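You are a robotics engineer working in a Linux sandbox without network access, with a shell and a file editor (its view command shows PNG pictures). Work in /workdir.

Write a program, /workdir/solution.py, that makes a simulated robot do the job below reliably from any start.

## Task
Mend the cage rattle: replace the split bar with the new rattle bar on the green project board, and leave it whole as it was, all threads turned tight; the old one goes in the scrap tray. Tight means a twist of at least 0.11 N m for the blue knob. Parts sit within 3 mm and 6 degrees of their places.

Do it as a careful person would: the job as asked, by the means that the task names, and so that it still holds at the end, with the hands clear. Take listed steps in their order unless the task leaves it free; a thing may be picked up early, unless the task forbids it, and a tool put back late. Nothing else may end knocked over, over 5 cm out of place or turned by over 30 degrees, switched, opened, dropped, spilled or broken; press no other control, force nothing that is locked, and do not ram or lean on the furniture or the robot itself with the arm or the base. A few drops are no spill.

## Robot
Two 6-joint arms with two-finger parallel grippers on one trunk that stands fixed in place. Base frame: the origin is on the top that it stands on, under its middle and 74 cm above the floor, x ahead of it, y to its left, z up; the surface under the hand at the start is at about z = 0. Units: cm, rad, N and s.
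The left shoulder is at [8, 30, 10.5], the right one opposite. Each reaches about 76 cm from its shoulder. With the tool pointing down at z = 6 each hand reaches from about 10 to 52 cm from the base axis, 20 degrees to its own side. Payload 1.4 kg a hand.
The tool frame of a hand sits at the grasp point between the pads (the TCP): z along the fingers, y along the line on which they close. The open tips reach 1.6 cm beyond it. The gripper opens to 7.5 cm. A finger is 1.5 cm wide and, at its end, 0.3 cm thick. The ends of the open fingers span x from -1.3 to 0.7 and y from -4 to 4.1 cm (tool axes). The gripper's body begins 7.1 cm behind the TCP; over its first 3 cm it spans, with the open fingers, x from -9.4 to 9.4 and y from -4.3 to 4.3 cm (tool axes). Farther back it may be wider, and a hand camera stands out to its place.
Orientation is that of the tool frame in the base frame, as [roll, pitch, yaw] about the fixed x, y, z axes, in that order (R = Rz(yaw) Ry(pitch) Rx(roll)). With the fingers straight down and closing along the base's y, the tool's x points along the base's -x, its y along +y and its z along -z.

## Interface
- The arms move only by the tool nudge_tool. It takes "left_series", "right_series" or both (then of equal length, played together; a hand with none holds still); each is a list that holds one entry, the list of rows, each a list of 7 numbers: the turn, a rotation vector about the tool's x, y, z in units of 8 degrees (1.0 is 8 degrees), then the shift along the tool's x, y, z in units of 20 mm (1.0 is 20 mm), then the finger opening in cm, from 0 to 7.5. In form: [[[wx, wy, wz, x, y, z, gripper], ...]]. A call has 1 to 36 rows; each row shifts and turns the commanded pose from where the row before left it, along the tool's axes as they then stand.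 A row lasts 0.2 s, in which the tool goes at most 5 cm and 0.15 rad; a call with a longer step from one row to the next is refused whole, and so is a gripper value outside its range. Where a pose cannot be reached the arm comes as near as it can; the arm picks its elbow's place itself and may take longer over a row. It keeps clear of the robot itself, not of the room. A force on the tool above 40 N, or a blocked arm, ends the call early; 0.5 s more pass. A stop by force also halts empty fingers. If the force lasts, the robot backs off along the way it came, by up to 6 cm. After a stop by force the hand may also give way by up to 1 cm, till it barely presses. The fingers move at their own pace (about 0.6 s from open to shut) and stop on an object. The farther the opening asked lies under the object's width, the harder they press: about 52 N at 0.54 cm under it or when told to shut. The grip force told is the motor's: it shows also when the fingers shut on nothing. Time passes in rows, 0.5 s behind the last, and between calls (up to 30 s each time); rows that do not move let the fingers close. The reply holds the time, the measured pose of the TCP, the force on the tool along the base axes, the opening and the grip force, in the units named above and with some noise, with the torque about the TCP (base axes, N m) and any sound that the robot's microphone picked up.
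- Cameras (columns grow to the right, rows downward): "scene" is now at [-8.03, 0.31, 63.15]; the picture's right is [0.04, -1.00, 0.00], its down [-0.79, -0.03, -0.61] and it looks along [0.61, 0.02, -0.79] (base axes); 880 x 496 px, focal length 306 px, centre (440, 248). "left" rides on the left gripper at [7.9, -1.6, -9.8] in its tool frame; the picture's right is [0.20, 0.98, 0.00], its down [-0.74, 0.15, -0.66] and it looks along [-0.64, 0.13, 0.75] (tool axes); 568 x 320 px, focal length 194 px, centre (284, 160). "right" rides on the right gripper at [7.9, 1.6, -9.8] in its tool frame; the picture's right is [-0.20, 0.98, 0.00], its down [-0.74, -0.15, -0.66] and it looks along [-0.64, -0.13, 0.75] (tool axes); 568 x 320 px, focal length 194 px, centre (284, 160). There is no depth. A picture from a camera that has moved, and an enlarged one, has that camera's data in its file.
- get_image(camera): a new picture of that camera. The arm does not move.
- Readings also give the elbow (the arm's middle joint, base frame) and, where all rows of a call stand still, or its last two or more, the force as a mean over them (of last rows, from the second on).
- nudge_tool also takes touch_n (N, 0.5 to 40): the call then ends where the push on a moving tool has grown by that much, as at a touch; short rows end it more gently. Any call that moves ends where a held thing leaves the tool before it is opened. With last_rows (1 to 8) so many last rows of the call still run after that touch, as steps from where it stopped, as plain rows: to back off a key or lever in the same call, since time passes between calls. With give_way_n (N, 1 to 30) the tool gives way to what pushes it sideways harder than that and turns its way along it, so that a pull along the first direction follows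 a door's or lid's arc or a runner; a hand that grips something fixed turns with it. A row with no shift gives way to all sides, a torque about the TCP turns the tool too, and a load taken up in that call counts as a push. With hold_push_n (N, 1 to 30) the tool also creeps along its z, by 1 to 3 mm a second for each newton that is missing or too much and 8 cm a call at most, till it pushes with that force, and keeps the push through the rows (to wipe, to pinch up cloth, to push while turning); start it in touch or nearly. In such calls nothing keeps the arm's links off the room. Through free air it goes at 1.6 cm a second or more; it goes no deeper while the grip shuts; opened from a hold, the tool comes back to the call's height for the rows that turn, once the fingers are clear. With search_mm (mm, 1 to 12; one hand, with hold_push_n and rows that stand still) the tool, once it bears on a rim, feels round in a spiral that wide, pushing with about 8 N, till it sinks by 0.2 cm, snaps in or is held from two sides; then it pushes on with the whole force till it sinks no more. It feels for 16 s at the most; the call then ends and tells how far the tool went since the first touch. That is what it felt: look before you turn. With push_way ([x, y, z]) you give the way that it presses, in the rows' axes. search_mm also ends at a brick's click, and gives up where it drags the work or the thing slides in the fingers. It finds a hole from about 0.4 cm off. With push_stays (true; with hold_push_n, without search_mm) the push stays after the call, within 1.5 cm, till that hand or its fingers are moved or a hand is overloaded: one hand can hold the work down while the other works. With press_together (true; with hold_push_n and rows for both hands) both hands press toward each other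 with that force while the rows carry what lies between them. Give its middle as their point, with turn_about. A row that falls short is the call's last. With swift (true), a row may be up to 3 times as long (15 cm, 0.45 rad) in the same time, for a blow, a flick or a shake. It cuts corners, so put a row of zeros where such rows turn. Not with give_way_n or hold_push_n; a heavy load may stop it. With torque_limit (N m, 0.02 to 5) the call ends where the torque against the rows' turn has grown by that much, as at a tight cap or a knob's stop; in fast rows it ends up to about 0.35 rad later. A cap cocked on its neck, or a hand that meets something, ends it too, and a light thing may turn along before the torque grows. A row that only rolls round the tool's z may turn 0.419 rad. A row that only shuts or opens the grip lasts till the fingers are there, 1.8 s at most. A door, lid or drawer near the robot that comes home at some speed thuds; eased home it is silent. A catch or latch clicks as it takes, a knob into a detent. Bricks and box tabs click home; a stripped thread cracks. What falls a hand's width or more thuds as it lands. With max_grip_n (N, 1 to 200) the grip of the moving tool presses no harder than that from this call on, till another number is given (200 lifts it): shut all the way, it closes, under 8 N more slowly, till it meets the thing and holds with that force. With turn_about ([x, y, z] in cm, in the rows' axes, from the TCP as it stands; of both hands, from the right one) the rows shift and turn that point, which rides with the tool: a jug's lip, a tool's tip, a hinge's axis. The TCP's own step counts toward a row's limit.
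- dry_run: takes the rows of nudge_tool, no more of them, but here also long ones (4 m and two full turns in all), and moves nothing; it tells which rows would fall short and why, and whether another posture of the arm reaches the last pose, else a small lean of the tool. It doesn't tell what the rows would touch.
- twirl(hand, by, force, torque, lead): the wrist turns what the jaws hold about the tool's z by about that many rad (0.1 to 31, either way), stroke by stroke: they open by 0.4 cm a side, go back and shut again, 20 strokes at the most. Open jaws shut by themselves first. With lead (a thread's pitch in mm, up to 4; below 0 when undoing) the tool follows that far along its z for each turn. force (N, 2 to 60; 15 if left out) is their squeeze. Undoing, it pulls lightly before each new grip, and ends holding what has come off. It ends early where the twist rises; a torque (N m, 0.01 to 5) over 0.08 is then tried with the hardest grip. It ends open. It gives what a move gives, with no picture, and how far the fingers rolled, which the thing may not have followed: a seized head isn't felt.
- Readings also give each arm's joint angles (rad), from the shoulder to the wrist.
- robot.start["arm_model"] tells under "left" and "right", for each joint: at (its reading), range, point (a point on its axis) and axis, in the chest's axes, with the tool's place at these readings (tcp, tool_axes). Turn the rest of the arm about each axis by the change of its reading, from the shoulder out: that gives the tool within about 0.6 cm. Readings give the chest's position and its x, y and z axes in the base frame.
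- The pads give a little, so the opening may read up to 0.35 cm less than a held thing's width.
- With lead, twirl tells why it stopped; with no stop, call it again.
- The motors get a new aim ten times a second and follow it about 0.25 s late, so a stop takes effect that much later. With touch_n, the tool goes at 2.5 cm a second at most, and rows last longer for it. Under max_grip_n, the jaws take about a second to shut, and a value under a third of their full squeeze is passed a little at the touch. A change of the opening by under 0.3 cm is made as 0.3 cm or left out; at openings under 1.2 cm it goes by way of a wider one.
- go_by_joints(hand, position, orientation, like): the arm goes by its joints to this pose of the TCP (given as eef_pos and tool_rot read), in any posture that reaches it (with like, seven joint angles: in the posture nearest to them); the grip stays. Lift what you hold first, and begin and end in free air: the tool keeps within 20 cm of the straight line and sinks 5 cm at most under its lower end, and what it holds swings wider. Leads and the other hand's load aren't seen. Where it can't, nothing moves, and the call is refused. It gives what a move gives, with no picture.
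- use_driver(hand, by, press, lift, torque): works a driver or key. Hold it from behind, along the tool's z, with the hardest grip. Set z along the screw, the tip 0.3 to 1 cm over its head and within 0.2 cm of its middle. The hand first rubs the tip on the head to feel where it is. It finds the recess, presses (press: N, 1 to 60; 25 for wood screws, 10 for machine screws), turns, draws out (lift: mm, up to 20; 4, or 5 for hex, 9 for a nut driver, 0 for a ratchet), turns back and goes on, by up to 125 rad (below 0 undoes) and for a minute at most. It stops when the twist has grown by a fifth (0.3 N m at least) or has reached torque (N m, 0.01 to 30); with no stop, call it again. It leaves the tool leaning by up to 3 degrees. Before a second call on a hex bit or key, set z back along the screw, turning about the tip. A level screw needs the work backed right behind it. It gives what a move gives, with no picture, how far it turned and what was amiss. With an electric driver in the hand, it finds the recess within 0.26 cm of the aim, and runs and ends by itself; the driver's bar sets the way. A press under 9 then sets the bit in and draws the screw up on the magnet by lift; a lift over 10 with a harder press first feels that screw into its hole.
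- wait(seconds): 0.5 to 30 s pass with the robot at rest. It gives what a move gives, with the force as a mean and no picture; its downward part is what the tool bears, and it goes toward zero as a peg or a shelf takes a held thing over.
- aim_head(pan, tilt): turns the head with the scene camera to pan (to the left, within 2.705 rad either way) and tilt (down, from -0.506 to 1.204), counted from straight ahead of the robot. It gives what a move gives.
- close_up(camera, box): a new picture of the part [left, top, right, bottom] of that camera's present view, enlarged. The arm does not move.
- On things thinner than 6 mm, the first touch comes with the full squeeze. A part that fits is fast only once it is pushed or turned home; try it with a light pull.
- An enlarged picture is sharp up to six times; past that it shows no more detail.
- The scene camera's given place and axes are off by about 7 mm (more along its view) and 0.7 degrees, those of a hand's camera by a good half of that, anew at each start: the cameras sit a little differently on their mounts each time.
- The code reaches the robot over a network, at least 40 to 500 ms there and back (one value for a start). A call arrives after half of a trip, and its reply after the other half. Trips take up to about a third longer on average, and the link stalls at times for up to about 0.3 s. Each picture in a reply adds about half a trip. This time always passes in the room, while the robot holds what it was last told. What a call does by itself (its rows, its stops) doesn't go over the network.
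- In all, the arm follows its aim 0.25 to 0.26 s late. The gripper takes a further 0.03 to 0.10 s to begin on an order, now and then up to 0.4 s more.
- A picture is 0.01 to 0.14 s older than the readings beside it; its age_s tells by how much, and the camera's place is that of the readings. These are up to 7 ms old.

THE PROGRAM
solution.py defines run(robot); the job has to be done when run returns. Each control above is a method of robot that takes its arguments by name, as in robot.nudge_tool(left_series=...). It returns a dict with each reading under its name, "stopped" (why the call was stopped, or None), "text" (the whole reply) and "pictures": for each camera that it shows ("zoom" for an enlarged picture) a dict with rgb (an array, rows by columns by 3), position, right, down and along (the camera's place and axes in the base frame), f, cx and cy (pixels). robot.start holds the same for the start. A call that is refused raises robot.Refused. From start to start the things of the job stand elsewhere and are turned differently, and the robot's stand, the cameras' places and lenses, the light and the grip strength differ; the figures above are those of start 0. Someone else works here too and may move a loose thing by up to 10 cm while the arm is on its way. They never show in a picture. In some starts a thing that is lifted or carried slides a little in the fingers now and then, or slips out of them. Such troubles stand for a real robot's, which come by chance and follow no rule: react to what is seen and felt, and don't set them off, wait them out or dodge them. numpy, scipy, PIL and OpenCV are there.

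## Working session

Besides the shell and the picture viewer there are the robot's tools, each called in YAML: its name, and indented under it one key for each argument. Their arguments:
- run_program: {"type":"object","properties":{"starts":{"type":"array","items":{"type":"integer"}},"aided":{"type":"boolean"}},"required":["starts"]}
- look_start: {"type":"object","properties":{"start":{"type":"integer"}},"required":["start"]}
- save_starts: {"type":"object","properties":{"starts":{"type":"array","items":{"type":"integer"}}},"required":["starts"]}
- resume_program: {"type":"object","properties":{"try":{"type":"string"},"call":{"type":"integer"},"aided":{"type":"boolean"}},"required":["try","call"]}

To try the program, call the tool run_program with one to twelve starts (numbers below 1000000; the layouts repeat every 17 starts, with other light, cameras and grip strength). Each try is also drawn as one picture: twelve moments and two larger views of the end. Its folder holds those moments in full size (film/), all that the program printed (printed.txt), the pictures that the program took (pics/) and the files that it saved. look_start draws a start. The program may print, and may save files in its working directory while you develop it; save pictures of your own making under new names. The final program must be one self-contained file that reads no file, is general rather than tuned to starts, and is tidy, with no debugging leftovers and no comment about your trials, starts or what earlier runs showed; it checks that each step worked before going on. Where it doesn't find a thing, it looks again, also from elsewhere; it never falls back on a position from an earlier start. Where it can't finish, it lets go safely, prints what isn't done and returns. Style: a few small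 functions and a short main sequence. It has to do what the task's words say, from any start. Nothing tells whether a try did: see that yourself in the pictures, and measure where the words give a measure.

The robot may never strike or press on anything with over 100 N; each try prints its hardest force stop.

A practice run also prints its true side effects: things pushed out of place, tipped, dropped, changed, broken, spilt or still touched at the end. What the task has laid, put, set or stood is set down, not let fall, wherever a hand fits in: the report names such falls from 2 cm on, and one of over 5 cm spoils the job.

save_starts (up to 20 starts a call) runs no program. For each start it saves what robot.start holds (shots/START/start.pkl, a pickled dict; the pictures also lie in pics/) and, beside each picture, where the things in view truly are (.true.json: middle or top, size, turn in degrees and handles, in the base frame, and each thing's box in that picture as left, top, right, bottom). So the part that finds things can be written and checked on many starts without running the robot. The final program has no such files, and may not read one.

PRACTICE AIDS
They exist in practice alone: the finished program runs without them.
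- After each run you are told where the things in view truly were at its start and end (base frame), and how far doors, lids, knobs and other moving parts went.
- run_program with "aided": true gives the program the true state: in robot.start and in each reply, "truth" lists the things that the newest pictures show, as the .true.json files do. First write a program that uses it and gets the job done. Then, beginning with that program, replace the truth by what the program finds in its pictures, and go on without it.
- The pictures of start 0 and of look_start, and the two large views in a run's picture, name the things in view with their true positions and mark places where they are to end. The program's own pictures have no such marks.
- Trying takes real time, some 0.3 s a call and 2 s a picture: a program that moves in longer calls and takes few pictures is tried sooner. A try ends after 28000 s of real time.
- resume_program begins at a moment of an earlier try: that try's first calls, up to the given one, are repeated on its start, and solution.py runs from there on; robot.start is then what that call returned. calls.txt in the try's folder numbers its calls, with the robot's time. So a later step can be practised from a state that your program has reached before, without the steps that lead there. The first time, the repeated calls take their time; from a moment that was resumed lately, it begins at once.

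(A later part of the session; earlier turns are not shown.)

```bash
cd /workdir/dev; cat bench.py
```

```text
# ---------------------------------------------------------------- the bench: what stands where, and ways round it

ON_BOARD, FALLEN = (1, 1, 0, 0, 0, 0.15), (0.3, 0.3, 0.15, 0.05, 0.05, 0.05)
# How a part may come to rest: its shape, its tilts and the steps in which its turn is sought.
RESTING = {"knob": (KNOB, (0, np.pi / 2, np.pi), 0.26), "top": (TOP, (0, 0.2, 0.45, np.pi), 0.5),
           **dict.fromkeys(("new bar", "split bar"), (BAR, (0, 0.35, 0.65, 0.9, 1.15, 1.37, np.pi / 2), 0.13))}
TRAY_POSES = [TRAY.posed((0, 0, 0), turn(yaw * UP)) for yaw in np.arange(0, np.pi, 0.15)]


@functools.lru_cache(maxsize=64)
def hand_points(opening):
    """Points on the gripper's skin, in tool axes: the edges and outer faces of the fingers, and the body."""
    rim = np.array([(0.65, -7), (0.65, 1.6), (-0.5, 1.6), (-2, 0), (-4, -2), (-6.5, -3.9), (-9.4, -5.2)])
    face = [(x, z) for x in np.arange(-9, 0.1, 1.0) for z in np.arange(-6.5, np.interp(x, *rim[:1:-1].T), 1.0)]
    rim = np.vstack([np.linspace(a, b, int(np.linalg.norm(b - a) / 0.5) + 2) for a, b in zip(rim, rim[1:])])
    fingers = [(x, side * (opening / 2 + outer * np.interp(z, [-4.3, -1, 1.6], [2.0, 0.7, 0.3])), z)
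               for side in (-1, 1) for outer, points in ((0, rim), (1, rim), (1, face)) for x, z in points]
    body = [(x, y, z) for x in np.linspace(-9.4, 10, 21) for y in np.linspace(-4.3, 4.3, 10) for z in (-7.1, -9, -11)
            if z > -8 or abs(x) > 9 or abs(y) > 4]
    return np.array(fingers + body)


def clearance(points, cylinders):
    x, y, radius, bottom, top = np.array(cylinders).T[..., None]
    beside = np.hypot(points[:, 0] - x, points[:, 1] - y) - radius
    return float(np.maximum(beside, np.maximum(points[:, 2] - top, bottom - points[:, 2])).min())


def pinching(point, depth, yaw, lean):
    """The pose that has this point between the pads, depth cm beyond the TCP."""
    axes = pointing_down(yaw, lean)
    return point - depth * axes[:, 2], axes


class Bench:
    """The robot and all it knows of the things before it."""

    def __init__(self, robot):
        self.robot, readings = robot, dict(robot.start)
        self.left, self.right = Arm(robot, "left", readings), Arm(robot, "right", readings)
        self.left.other, self.right.other = self.right, self.left
        self.board = self.head = None
        self.foot, self.loose, self.lost, self.gap, self.hemmed_in = FOOT, {}, {}, None, None
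        self.mounted = {k: SEATED_BAR.posed(socket) for k, socket in enumerate(SOCKETS)}
        self.mounted.update(top=TOP.posed(TOP_SEAT * UP), knob=KNOB.posed(KNOB_SEAT * UP))

    def rattle(self, *without):
        """The foot and what is mounted on it, as one thing."""
        parts = [(colour, thing.point(corners)) for key, thing in self.mounted.items() if key not in without
                 for colour, corners in thing.parts]
        return Thing("rattle", self.foot.parts + parts, self.foot.place, self.foot.axes)

    def thing(self, key):
        if key == "rattle":
            return self.rattle()
        if key in self.loose:
            return self.loose[key]
        return self.mounted[key].posed(self.foot.point(self.mounted[key].place), self.foot.axes @ self.mounted[key].axes)

    def note(self, key, thing):
        """Takes down where a thing was seen."""
        if key == "rattle":
            self.foot = self.foot.posed(thing.place, thing.axes)
        elif key in self.mounted:
            self.mounted[key] = thing.posed((thing.place - self.foot.place) @ self.foot.axes, self.foot.axes.T @ thing.axes)
        else:
            self.loose[key] = thing
        return thing

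    def forget(self, key):
        """Gives a thing and strikes it off the list of what stands on the bench."""
        thing = self.thing(key)
        del (self.loose if key in self.loose else self.mounted)[key]
        return thing

    def others(self, key=None):
        inside = key in self.loose and "tray" in self.loose and self.in_tray(self.loose[key].middle)
        return ([thing for name, thing in self.loose.items() if name != key and not (inside and name == "tray")]
                + [self.rattle(key)] * (key != "rattle"))

    def obstacles(self, arm, key=None):
        hand = arm.other.tcp + hand_points(arm.other.width)[::5] @ arm.other.axes.T
        return ([cylinder for thing in self.others(key) for cylinder in thing.cylinders]
                + [[x, y, 1.0, z - 1, z + 1] for x, y, z in hand])

    def choose(self, arm, options, opening, key=None):
        """Of options, each a cost and poses, the poses that keep best clear of things and of the joints' ends."""
        skin, cylinders, best = hand_points(opening), self.obstacles(arm, key), (-np.inf, None)
        rooms = [min(clearance(tcp + skin @ axes.T, cylinders) for tcp, axes in poses) for _, poses in options]
        merits = [min(room, 1.0, 0.2 * room + 0.6) - cost for room, (cost, _) in zip(rooms, options)]
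        for index in np.argsort(merits)[::-1]:
            if merits[index] > best[0] and rooms[index] > 0.1:
                slack = min(arm.slack(*pose) for pose in options[index][1])
                merit = merits[index] - 6 * max(0.0, 0.14 - slack)
                if slack > 0.02 and merit > best[0]:
                    best = merit, options[index][1]
                    note = (round(rooms[index], 2), round(slack, 2), round(options[index][0], 2))  # dbg
        if best[1] is None:
            self.hemmed_in = key
            raise Trouble(f"the {arm.hand} hand has no clear way to the {key or 'rattle'}")
        LOG('choose', arm.hand, key, note, [(p, round(np.degrees(bearing(a[:, 1])) - 90), round(np.arccos(-a[2, 2]), 2)) for p, a in best[1]])
        return best[1]

    def travel(self, arm, tcp, axes, margin=1.1):
        """Up, across and down to a pose, no higher than it takes to keep the hand and its load clear."""
        skin = hand_points(max(arm.opening, arm.width))
        skin = skin if arm.grip is None else np.vstack([skin, arm.grip.corners[::3]])
        cylinders = self.obstacles(arm) + [[0, 0, 200, -9, 0]]
        way = [arm.toward(tcp, axes, share) for share in np.linspace(0, 1, 25)]
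        sweep = np.vstack([at(point, 0) + skin @ facing.T for point, facing in way])
        heights = np.arange(min(tcp[2], arm.tcp[2]), 24, 0.7)
        height = next((z for z in heights if clearance(sweep + z * UP, cylinders) > margin), 24)
        stride = 24 if np.linalg.norm(turn_of(axes @ arm.axes.T)) < 1 else 4
        LOG('travel', arm.hand, arm.tcp, tcp, round(height, 1))
        arm.go([arm.eased(at(point, max(height, point[2])), facing) for point, facing in way[::stride]] + [(tcp, axes)])

    def rest(self, *arms):
        """Takes the hands aside, out of the scene camera's view of the board."""
        for arm in arms:
            side = np.sign(arm.base[1])
            if np.linalg.norm(arm.tcp - arm.base - [27, side * 2, 15]) > 1.5:
                self.travel(arm, arm.base + [27, side * 2, 15], pointing_down(0.3 * side, 0.1))

    def scene(self, point, half_width):
        """An enlarged picture of the scene camera that spans half_width cm to each side of the point."""
        box = self.head.box(point, half_width * self.head.scale(point))
        return View(self.robot.close_up(camera="scene", box=box)["pictures"]["zoom"]).posed(self.head.eye, self.head.axes)

    def find_board(self):
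        for pan, tilt in ((0, 0.95), (0.4, 0.95), (-0.4, 0.95), (0, 0.7), (0, 1.2)):
            self.robot.aim_head(pan=pan, tilt=tilt)
            self.head = View(self.robot.get_image(camera="scene")["pictures"]["scene"])
            board = Board.seen_in(self.head)
            true = board and board.register(self.scene(board.centre, 36), board.centre, wide=True)
            if true:
                pixel = self.head.posed(true.eye, true.axes).pixels(board.centre)
                error = at(self.head.ground(pixel, BOARD_Z) - board.centre, 0)
                self.board = Board(board.centre + error, bearing(board.axes[:, 0]))
                self.head = self.head.posed(true.eye + error, true.axes)
                return
        raise Trouble("the green board is not to be seen")

    def floor(self, places, key):
        """The places, each at the height where that thing would lie there: on table, board, tray or the rattle's top."""
        places = np.c_[places[:, :2], BOARD_Z * self.board.holds(places)]
        if key in RESTING:
            places[self.in_tray(places), 2] = self.loose["tray"].place[2] + TRAY_FLOOR
        if key == "knob" and "top" in self.mounted:
            on_top = np.linalg.norm((places - self.foot.place)[:, :2], axis=1) < 3.7
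            places[on_top, 2] = self.thing("top").place[2] + FOOT_TOP
        return places

    def in_tray(self, points):
        tray = self.loose["tray"]
        return (np.abs((points - tray.place) @ tray.axes)[..., :2] < TRAY_HALF).all(-1)

    def overview(self, half_width=38):
        """The whole board in the scene camera, whose pose is tied to the grid anew."""
        view = self.scene(self.board.centre, half_width)
        view = self.board.register(view, self.board.centre) or view
        self.head = self.head.posed(view.eye, view.axes)
        return view

    def sought(self, key, poses, others):
        """Guesses for a thing in one of these poses, anywhere on or round the board; for the rattle, one at each turn."""
        places = self.floor(patch(self.board.centre, BOARD_HALF + 9, 0.6 if key == "tray" else 0.3), key)
        thing = search(poses, [self.overview()], places, others)[0]
        if key != "rattle":
            return [thing]
        half = np.pi / 5 if self.gap is None or {self.gap, "split bar"} & set(self.mounted) else np.pi
        return [thing.posed(thing.place, turn(yaw * UP) @ thing.axes) for yaw in np.arange(-half, half, np.pi / 15)]

    def find(self, key, poses=None):
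        """Looks for a thing with the scene camera: where it was, unless poses to seek are given, then all over."""
        others = [other for other in self.others(key) if other.name != "tray"]
        for attempt in range(poses is not None, 3):
            if attempt and not poses and key in RESTING:
                return self.examine(key)
            if attempt == 2:
                self.rest(self.left, self.right)
            poses = poses or attempt and (TRAY_POSES if key == "tray" else [self.rattle().posed((0, 0, 0))])
            guesses = self.sought(key, poses, others) if attempt else [self.thing(key)]
            views = [self.scene(guesses[0].middle, 17)]
            thing, share = max((fit(guess, views, ON_BOARD, others) for guess in guesses), key=lambda pair: pair[1])
            LOG('find', key, attempt, thing.place, 'yaw %.1f' % np.degrees(thing.yaw), thing.axes[:, 2], round(share, 2))
            if share > 0.55:
                return self.note(key, thing.named(key))
        raise Trouble(f"the {key} is not to be seen")

    def watch(self, arm, point, yaws):
        """Puts the hand where its camera looks at the point along one of these headings."""
        options = [(abs(slant) + 0.1 * abs(wrap(yaw - arm.facing(point))) + 0.02 * back,
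                    [(at(point, 13) - back * heading(yaw + slant), pointing_down(yaw + slant, 0.7))])
                   for yaw in yaws for slant in np.arange(-0.9, 0.91, 0.15) for back in (15, 19)]
        if arm.grip is None:
            arm.opening = 7.5
        self.travel(arm, *self.choose(arm, options, arm.opening)[0])

    def all_round(self, point, half_width):
        """Enlarged views of a point from the scene camera and, as far as they get there, from the hands on both sides."""
        views = [self.scene(point, half_width)]
        for arm in (self.left, self.right):
            with contextlib.suppress(Trouble):
                self.watch(arm, point, [-1.5 * np.sign(arm.base[1])])
                views += [arm.close_up(view, point, half_width * view.scale(point)) for view in self.look(arm)]
        self.rest(self.left, self.right)
        return views

    def homes(self, key):
        """The poses of a part that has dropped back on the post or into a hole."""
        if key in ("knob", "top"):
            thing, heights = (KNOB, [KNOB_SEAT + 0.6]) if key == "knob" else (TOP, [TOP_SEAT, TOP_SEAT + 1.1])
            return [thing.posed(self.foot.point(height * UP)) for height in heights]
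        socket = [] if self.gap is None else [SEATED_BAR.posed(self.foot.point(SOCKETS[self.gap]))]
        return socket + [SPARE_BAR.posed(self.loose["block"].place)]

    def examine(self, key):
        """Looks for a part on and round the board, then behind the rattle, then all over the table; tells how it lies."""
        model, tilts, step = RESTING[key]
        others = [other for other in self.others(key) if other.name != "tray"]
        rough = resting(model, (0, np.pi / 2) if model is BAR else (0,), 0.17)
        self.rest(self.left, self.right)
        for half in ((20, 29), None, (27, 45)):
            views = [self.overview(1.3 * half[1])] if half else self.all_round(self.foot.place + 3 * UP, 17)
            places = patch(self.board.centre, half, 0.3) if half else patch(self.foot.place, 11, 0.3)
            guess = search(rough, views, self.floor(places, key), others)[0]
            if half and fit(guess, [self.scene(guess.middle, 11)], ON_BOARD, others)[1] < 0.35:
                continue
            views = self.all_round(guess.middle, 11) if half else views
            guesses = search(resting(model, tilts, step), views, self.floor(patch(guess.middle, 2.7, 0.3), key), others)
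            guesses = self.homes(key) + guesses[:30 if model is KNOB else 8]
            fits = [fit(guess, views, FALLEN, others) for guess in guesses]
            merits = [share - 0.03 * (thing.tilt > 0.3) - 0.08 * abs(thing.middle[2] - guess.middle[2])
                      + sum(bore_seen(thing, view) for view in views if model is KNOB)
                      for guess, (thing, share) in zip(guesses, fits)]
            thing, share = fits[np.argmax(merits)]
            for i in np.argsort(merits)[::-1][:3 if model is KNOB else 1]: LOG('examine', key, half, len(views), fits[i][0].middle, fits[i][0].axes[:, 2], round(fits[i][1], 2), round(merits[i], 2))
            DUMP(key, views, others, guess.middle, self)  # dbg
            if share > 0.45:
                upright = turn((self.lost.pop(key, None) or self.loose[key]).yaw * UP)
                return self.note(key, thing.posed(thing.place, upright if thing.tilt < 0.1 else thing.axes).named(key))
        raise Trouble(f"the {key} is not to be seen")

    def look(self, *arms):
        """What these hands' cameras see, tied to the board's grid; enlarged where the rattle is far from a watching hand."""
        views = []
        for arm in arms:
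            view, middle = arm.locate(self.board), self.foot.place + 5 * UP
            if view is not None and arm is not arms[0] and view.scale(middle) < 11:
                view = arm.close_up(view, middle, 13 * view.scale(middle))
            views += [view] * (view is not None)
        return views

    def refresh(self, key, views, freedom=ON_BOARD, least=0.35):
        """Fits a thing to the views near where it was; False if they do not show it there."""
        loads = [arm.load for arm in (self.left, self.right) if arm.grip is not None]
        before = self.thing(key)  # dbg
        thing, share = fit(self.thing(key), views, freedom, self.others(key) + loads) if views else (None, 0.0)
        if views: LOG('  refresh', key, thing.place, 'd', thing.place - before.place, 'yaw %.1f tilt %.1f share %.2f' % (np.degrees(bearing(thing.axes[:, 0])), np.degrees(thing.tilt), share))
        if share > least:
            self.note(key, thing)
        return share > least

    def approach(self, arm, key, plan):
        """Goes to the first pose that plan picks and sees that the thing is still there; gives the poses anew."""
        whole = "rattle" if key in self.mounted else key
        for _ in range(4):
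            place, poses = self.thing(whole).place, plan()
            self.travel(arm, *poses[0])
            if self.refresh(whole, self.look(arm)) and flat(self.thing(whole).place - place) < 1:
                return [(tcp + self.thing(whole).place - place, axes) for tcp, axes in poses]
            self.rest(arm)
            self.find(whole)
        raise Trouble(f"the {arm.hand} hand does not see the {whole}")
```

```bash
cd /workdir/dev; sed -n 1,380p job.py
```

```text
# ---------------------------------------------------------------- handling

# How a thing is held: where on it the pads close, how far beyond the TCP, the opening, its width and the squeeze.
Grasp = collections.namedtuple("Grasp", "height depth opening width squeeze")
KNOB_GRASP, TOP_GRASP = Grasp(1.05, 0.95, 4.4, 2.65, 40), Grasp(2.2, 1.1, 4.6, 3.0, 30)
BAR_GRASP, LYING_BAR_GRASP = Grasp(6.3, 0.6, 2.4, 0.95, 25), Grasp(6.3, 1.45, 2.4, 0.95, 25)
IN_HAND, AT_KNOWN_HEIGHT = (0.3, 0.3, 0.3, 0.06, 0.06, 0.06), (0.3, 0.3, 0, 0.06, 0.06, 0.06)
# The knob is turned by its upper half, so that the fingertips stay off the hub of the top.
TURNING_HEIGHT = 1.4
HOLD_FORCE = -22 * UP
ENOUGH_TWIST, AMPLE_TWIST = 0.15, 0.2


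def grasp_of(thing):
    return {"knob": KNOB_GRASP, "top": TOP_GRASP}.get(thing.name, LYING_BAR_GRASP if thing.tilt > 1 else BAR_GRASP)


def grasp_poses(thing, yaw, lean, lower=0.0):
    """The hand over a thing and round it, that much lower on it than usual."""
    grasp = grasp_of(thing)
    tcp, axes = pinching(thing.point((grasp.height - lower) * UP), grasp.depth, yaw, lean)
    return [(tcp + 3.5 * UP, axes), (tcp, axes)]


def shut_on(arm, thing):
    grasp = grasp_of(thing)
    arm.fingers(0, max_grip_n=grasp.squeeze)
    if abs(arm.width - grasp.width) > 0.4:
        arm.fingers(grasp.opening)
        raise Trouble(f"the {arm.hand} hand did not get hold of the {thing.name}")


def take(bench, arm, key, plan):
    """Shuts the hand on a thing, in the pose that plan picks, and draws it up."""
    arm.opening = grasp_of(bench.thing(key)).opening
    tcp, axes = bench.approach(arm, key, plan)[-1]
    thing, depth = bench.thing(key), grasp_of(bench.thing(key)).depth
    pinch = (tcp + depth * axes[:, 2] - thing.place) @ thing.axes[:, 2] * UP
    for above in (1.3, 0.0):
        arm.go([(bench.thing(key).point(pinch) - depth * axes[:, 2] + above * UP, axes)], step=1.0)
        bench.refresh(key, bench.look(arm), (0.3, 0.3, 0, 0, 0, 0))
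        arm.nudge(arm.tcp + depth * arm.axes[:, 2], bench.thing(key).point(pinch) + above * UP, 0.1 + 0.1 * above)
    shut_on(arm, bench.thing(key))
    arm.hold(bench.forget(key))
    draw_up(bench, arm)


def draw_up(bench, arm):
    """Lifts the load straight up till it is clear of its hole or of the post."""
    load, bar = arm.load, "bar" in arm.load.name
    on_post = not bar and flat(load.place - bench.foot.place) < 1.5
    rise = bench.foot.place[2] + POST_END + 0.7 - load.place[2] if on_post else 2.2 if bar else 1.0
    if rise > 0 and not arm.slide(load.place + rise * UP, stride=0.5):
        raise Trouble(f"the {load.name} does not come off")


def pick_up(bench, arm, key, leans, best_yaw=None):
    """Takes a thing from above, after standing it up if it has fallen over. The first of the leans is preferred."""
    def plan():
        thing = bench.thing(key)
        if thing.tilt > 0.1:
            raise Trouble(f"the {key} has fallen over")
        facing = arm.facing(thing.place)
        options = [(0.1 * abs(yaw - facing) + 0.3 * abs(lean - leans[0]) + (0.4 * abs(wrap(yaw - best_yaw)) if best_yaw else 0),
                    grasp_poses(thing, yaw, lean)) for yaw in facing + np.arange(-1.65, 1.66, 0.15) for lean in leans]
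        return bench.choose(arm, options, grasp_of(thing).opening, key)

    take(bench, arm, key, plan)


def pick_up_fallen(bench, key):
    """Takes a thing that has fallen over, the fingers leaning toward its lower end if they can; gives the arm that holds it."""
    def plan():
        thing, options = bench.thing(key), {}
        ways = [thing] + [thing.posed(thing.point(BAR_LENGTH * UP), thing.axes @ turn([np.pi, 0, 0]))] * ("bar" in key)
        for way, lower in itertools.product(ways, (0, 0.9, 1.8) if "bar" in key else (0,)):
            yaws = bearing(way.axes[:, 2]) + np.array([0, np.pi]) if 0.1 < way.tilt < 2.6 else np.arange(0, 6.28, 0.3)
            for yaw, lean in itertools.product(yaws, (0.65, 0.5, 0.3, 0.1, -0.1)):
                poses = grasp_poses(way, yaw, lean, lower)
                askew = np.arccos(-poses[0][1][:, 2] @ way.axes[:, 2])
                options[id(poses)] = way, (0.8 * askew + 0.1 * lower + 0.05 * abs(wrap(yaw - arm.facing(way.place))), poses)
        poses = bench.choose(arm, [option for _, option in options.values()], grasp_of(thing).opening, key)
        bench.note(key, options[id(poses)][0])
        return poses

    if key == "top" and bench.thing(key).tilt > 2:
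        raise Trouble("the top lies upside down and is too wide for the fingers")
    for arm in sorted((bench.left, bench.right), key=lambda arm: flat(bench.thing(key).place - arm.base)):
        try:
            plan()
        except Trouble:
            continue
        take(bench, arm, key, plan)
        return arm
    raise Trouble(f"neither hand can get at the fallen {key}")


def check_load(bench, arm, views, freedom=IN_HAND):
    """Measures how the thing sits in the hand; it may have slid or swung between the pads."""
    before, pads = arm.load, arm.tcp + arm.axes[:, 2]
    if arm.width < 0.5:
        raise Trouble(f"the {before.name} has slipped out of the {arm.hand} hand")
    views = [view for view in views if abs(before.axes[:, 2] @ unit(before.middle - view.eye)) < 0.92]
    if not views:
        return False
    thing, share = fit(before, views, freedom, bench.others())
    for angle, sag in itertools.product((0, -0.15, 0.15, -0.3, 0.3), (0, 0.6)) if share < 0.55 else ():
        swing = turn(angle * arm.axes[:, 1])
        other, better = fit(before.posed(pads + swing @ (before.place - pads) - sag * UP, swing @ before.axes),
                            views, IN_HAND, bench.others())
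        thing, share = (other, better) if better > share + 0.12 else (thing, share)
    LOG('  load', thing.name, thing.place, 'd', thing.place - before.place, 'axis', np.degrees(thing.axes[:2, 2]), 'share %.2f' % share)
    if share > 0.3:
        arm.hold(thing)
    return share > 0.3


def righted(arm):
    """Tool axes that have the load upright, or as nearly so as leaves it lower than the gripper."""
    load = arm.load
    spin = load.tilt * unit(np.cross(load.axes[:, 2] - (load.tilt > 2.6) * arm.axes[:, 2], UP) + 1e-9)
    turned = (turn(share * spin) @ arm.axes for share in np.arange(1, 0, -0.02))
    skin = hand_points(0)[hand_points(0)[:, 2] < -3]
    return next((axes for axes in turned if (skin @ axes[2]).min() > (arm.grip.corners @ axes[2]).min() + 0.8), arm.axes)


def let_go(arm, rise):
    thing, arm.grip = arm.load, None
    arm.fingers(grasp_of(thing).opening)
    arm.go([(arm.tcp + rise * UP, arm.axes)], step=1.0)


def on_floor(arm, spot, axes):
    """Where the TCP is when the load, with the tool turned so, rests on that spot."""
    corners = arm.grip.corners @ axes.T
    return spot - corners[corners[:, 2] < corners[:, 2].min() + 0.05].mean(0) * UP - at(corners.mean(0), 0)


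def park(bench, arm, distance):
    """Stands the load on a free spot of the board, about that far from the rattle, near the hand that needs it next."""
    name, cylinders, options, upright = arm.load.name, bench.obstacles(arm), [], righted(arm)
    user = bench.right if name == "split bar" else bench.left
    radius, yaw = (3.7 if name == "top" else 1.5), yaw_of(upright)
    for spot in patch(bench.board.centre, BOARD_HALF[1], 2.0):
        room, reach = clearance(np.array([spot + UP]), cylinders) - radius, flat(spot - user.base)
        if bench.board.holds(spot, radius + 0.7) and reach > 23 and room > 1:
            awkward = 0.05 * abs(flat(spot - bench.foot.place) - distance) + 0.04 * reach + 0.8 * max(0, 3 - room)
            for swing in np.arange(-2, 2.01, 0.5):
                axes = turn((arm.facing(spot) + swing - yaw) * UP) @ upright
                cost = awkward + 0.05 * abs(swing) + 0.3 * (axes @ arm.grip.axes[:, 2]) @ heading(user.facing(spot))
                options.append((cost, [(on_floor(arm, spot, axes) + z * UP, axes) for z in (1.5, 0, 4)]))
    bench.travel(arm, *bench.choose(arm, options, grasp_of(arm.load).opening + 1.5)[0])
    check_load(bench, arm, bench.look(arm))
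    axes = righted(arm)
    tcp = on_floor(arm, at(arm.load.middle, BOARD_Z), axes)
    arm.go([(tcp + 0.5 * UP, axes)], step=1.0)
    arm.slide(tcp + axes @ arm.grip.place - 0.15 * UP, stride=0.2, force=6)
    load = arm.load
    T(bench.robot, 'parked')
    bench.note(name, load.posed(at(load.place, BOARD_Z), turn(load.yaw * UP)))
    let_go(arm, 4.0)
    if load.tilt > 0.4 or not bench.refresh(name, bench.look(arm), least=0.6):
        bench.examine(name)


# ---------------------------------------------------------------- holding the foot down

def fingertip_radius(bench):
    return flat(bench.right.tcp + 1.6 * bench.right.axes[:, 2] - bench.foot.place)


def holds_foot(bench):
    return bench.right.push > 12 and fingertip_radius(bench) < 3.2


def keep_hold(bench):
    """Bears on the foot again if the right hand has let off."""
    if fingertip_radius(bench) < 3.2 and not holds_foot(bench):
        bench.right.press(HOLD_FORCE, 1.6)
    if not holds_foot(bench):
        raise Trouble("the right hand has no hold on the foot")


def hold_foot(bench):
    """The right hand's shut fingers bear on the foot, between two bars."""
    def plan():
        options = []
        for socket in SOCKETS:
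            inward = bearing(bench.foot.axes @ socket)
            for slant, aside, roll in itertools.product((0, -0.3, 0.3), (0, -0.2, 0.2), (1, -1)):
                tip = bench.foot.place + turn(inward * UP) @ [-2.5, aside, FOOT_TOP + 0.8]
                axes = pointing_down(inward + slant, 0.85) @ turn(roll * np.pi / 2 * UP)
                cost = 0.3 * abs(wrap(inward + slant - 1.25)) + 0.3 * abs(slant)
                options.append((cost + 0.05 * (axes[2, 1] < 0), [(tip - back * axes[:, 2], axes) for back in (7, 4, 1.6)]))
        return bench.choose(arm, options, 0.0)

    arm = bench.right
    if holds_foot(bench):
        return
    bench.rest(bench.left)
    arm.fingers(0, max_grip_n=40)
    _, near, there = bench.approach(arm, "rattle", plan)
    arm.go([near])
    bench.look(arm)
    arm.go([there], step=1.0)
    arm.nudge(arm.tcp, there[0], 0.12)
    arm.go([(there[0] - 0.9 * UP, there[1])], step=0.3)
    arm.press(HOLD_FORCE, 1.6)
    bench.refresh("rattle", bench.look(arm))
    LOG('HOLD', fingertip_radius(bench), arm.reading("contact_force"))
    keep_hold(bench)


def release_foot(bench):
    arm = bench.right
    if arm.opening == 0 and arm.grip is None and fingertip_radius(bench) < 8:
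        arm.go([(arm.tcp + 1.4 * UP, arm.axes), (arm.tcp + 1.4 * UP - 7 * arm.axes[:, 2], arm.axes)], step=1.0)


# ---------------------------------------------------------------- turning the knob

def knob_arc(bench):
    """The widest stroke round the knob that the left hand can make, as poses counterclockwise from the knob's place."""
    place, options = bench.foot.point(KNOB_SEAT * UP), []
    for half, lean, middle in itertools.product((1.05, 0.9, 0.7, 0.5), (0.3, 0.4, 0.5, 0.6), (0, -0.3, 0.3)):
        yaws = bench.left.facing(place) + middle + np.linspace(-half, half, 5)
        arc = [pinching(place + TURNING_HEIGHT * UP, KNOB_GRASP.depth, yaw, lean) for yaw in yaws]
        options.append((-half + 0.7 * lean + 0.1 * abs(middle), arc + [(tcp + 1.2 * UP, axes) for tcp, axes in arc[::4]]))
    return [(tcp - place, axes) for tcp, axes in bench.choose(bench.left, options, KNOB_GRASP.opening, "knob")[:5]]


def sweep_of(arc):
    return wrap(yaw_of(arc[-1][1]) - yaw_of(arc[0][1]))


def round_knob(bench, arc):
    return [(bench.thing("knob").place + offset, axes) for offset, axes in arc]


def reach_knob(bench, sense):
    """Brings the open left hand round the knob; gives the arc of a stroke, counterclockwise if sense is 1."""
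    def way_in(arc):
        tcp, axes = round_knob(bench, arc)[0]
        return [bench.left.eased(tcp + 3.5 * UP, axes), (tcp, axes)]

    bench.left.opening = KNOB_GRASP.opening
    bench.approach(bench.left, "knob", lambda: way_in(knob_arc(bench)[::sense]))
    arc = knob_arc(bench)[::sense]
    bench.left.go(way_in(arc), step=1.0)
    bench.look(bench.left)
    return arc


def watch_knob(bench):
    """How high the knob stands over its seat."""
    for _ in range(2):
        views = bench.look(bench.left, bench.right)
        if bench.refresh("rattle", views) and bench.refresh("knob", views, (0, 0, 0.3, 0, 0, 0), 0.5):
            LOG('RISE', round(fingertip_radius(bench), 2), round(bench.mounted["knob"].place[2] - KNOB_SEAT, 3))
            T(bench.robot, 'stroke', KN)
            keep_hold(bench)
            return bench.mounted["knob"].place[2] - KNOB_SEAT
    raise Trouble("the knob is not on the rattle")


def grip_knob(bench, arc):
    bench.left.nudge(bench.left.tcp, round_knob(bench, arc)[0][0], 0.15, tries=3)
    shut_on(bench.left, KNOB)
    bench.left.hold(bench.thing("knob"))


def twist(arm, angle, bear=0.0, **options):
    """Turns the load about its upright axis, aiming bear cm too low; tells why the turn stopped early, if it did."""
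    centre, turns = arm.load.place, [turn(share * angle * UP) for share in (0, 0.25, 0.5, 0.75, 1)]
    return arm.follow([(centre + rotation @ (arm.tcp - centre) - bear * UP, rotation @ arm.axes) for rotation in turns],
                      rest=1, **options)


def snug(arm, twists):
    """Bears on the knob and turns it on in short steps; gives by how much the twist (N m) exceeds that of free running."""
    arm.go([(arm.tcp - 0.45 * UP, arm.axes)])
    centre, tcp, axes = arm.load.place, arm.tcp, arm.axes
    for step in range(1, 9):
        rotation = turn(-0.1 * step * UP)
        arm.go([(centre + rotation @ (tcp - centre), rotation @ axes)], rest=3)
        twists.append(arm.reading("moment")[2])
        excess = np.mean(twists[-2:]) - np.clip(np.median(twists), 0.04, 0.1)
        LOG('SNUG', arm.reading("moment")[2], round(excess, 2))
        if excess > AMPLE_TWIST and step > 1:
            break
    return excess


def stroke_back(bench, arc):
    arm = bench.left
    arm.grip = None
    arm.fingers(KNOB_GRASP.opening)
    arm.go([pose for pose in round_knob(bench, arc)[::-1]
            if np.trace(pose[1].T @ arc[0][1]) > np.trace(arm.axes.T @ arc[0][1]) + 0.02 or pose[1] is arc[0][1]])


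def knob_is_free(bench):
    """Pulls lightly on the gripped knob and looks whether a gap opens between it and the top."""
    arm, start = bench.left, bench.left.load.place
    arm.slide(start + 0.5 * UP, stride=0.25, force=5)
    views = bench.look(arm, bench.right)
    knob, _ = fit(arm.load, views, (0.4, 0.4, 0.4, 0.06, 0.06, 0), [bench.rattle("knob")])
    top, _ = fit(bench.thing("top"), views, (0.4, 0.4, 0.3, 0.06, 0.06, 0), [bench.rattle("knob", "top"), knob])
    gap = (knob.place - top.place) @ top.axes[:, 2] - (KNOB_SEAT - TOP_SEAT)
    LOG('GAP', round(gap, 2), knob.place, top.place, np.degrees(top.axes[:2, 2]), arm.load.place)
    if gap > 0.8:
        bench.mounted.pop("knob", None)
        arm.hold(knob)
        return True
    arm.slide(at(arm.load.place, start[2]), force=8)
    return False


def unscrew(bench):
    """Turns the knob off the post; the left hand is left holding it."""
    arc = reach_knob(bench, 1)
    for _ in range(int(70 / sweep_of(arc))):
        rise = watch_knob(bench)
        grip_knob(bench, arc)
        if twist(bench.left, sweep_of(arc), bear=0.3 * (rise < 0.45)):
            break
        if rise > 0.48 and knob_is_free(bench):
            return draw_up(bench, bench.left)
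        stroke_back(bench, arc)
    raise Trouble("the knob does not come loose")


def cage_twisted(bench):
    """True if a bar leans round the post, as it does when the top has been dragged along with the knob."""
    views = bench.look(bench.left, bench.right)
    bars = [fit(bench.thing(key), views, (0.3, 0.3, 0, 0.1, 0.1, 0), bench.others(key))[0] for key in range(len(SOCKETS))]
    LOG('CAGE', [round(float(bar.axes[:, 2] @ unit(np.cross(UP, bar.place - bench.foot.place))), 3) for bar in bars])
    return min(bar.axes[:, 2] @ unit(np.cross(UP, bar.place - bench.foot.place)) for bar in bars) < -0.023


def slacken(bench, arc):
    """Turns the knob back till the cage has sprung straight."""
    for _ in range(5):
        stroke_back(bench, arc[::-1])
        watch_knob(bench)
        grip_knob(bench, arc[::-1])
        twist(bench.left, -sweep_of(arc))
        stroke_back(bench, arc)
        if not cage_twisted(bench):
            return
    raise Trouble("the cage stays twisted")


def screw_down(bench, arc):
    """Runs the knob down in long strokes, then tightens it in short steps till the twist is ample or drags the foot along."""
    arm, twists, close, rise = bench.left, [0.07] * 4, False, watch_knob(bench)
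    for _ in range(int(80 / -sweep_of(arc))):
        yaw, excess = bench.foot.yaw, 0.0
        grip_knob(bench, arc)
        if close or rise < 0.06:
            excess = snug(arm, twists)
        elif twist(arm, sweep_of(arc), bear=0.3, torque_limit=0.25 if rise < 0.12 else 0.6):
            close = rise < 0.12
            bench.right.press(HOLD_FORCE, 1.6)
        stroke_back(bench, arc)
        rise = watch_knob(bench)
        if rise < 0.12 and excess > (ENOUGH_TWIST if wrap(yaw - bench.foot.yaw) > 0.08 else AMPLE_TWIST):
            if not cage_twisted(bench):
                print(f"The knob has taken a twist of {excess:.2f} N m.")
                return arm.go([arm.eased(arm.tcp + 3.5 * UP, arm.axes)], step=1.0)
            slacken(bench, arc)
    raise Trouble("the knob does not get tight")


# ---------------------------------------------------------------- the split bar

def blemishes(bench, view):
    """For each bar of the rattle: how many spots of it are cracked or browner than most, and how many are seen."""
```

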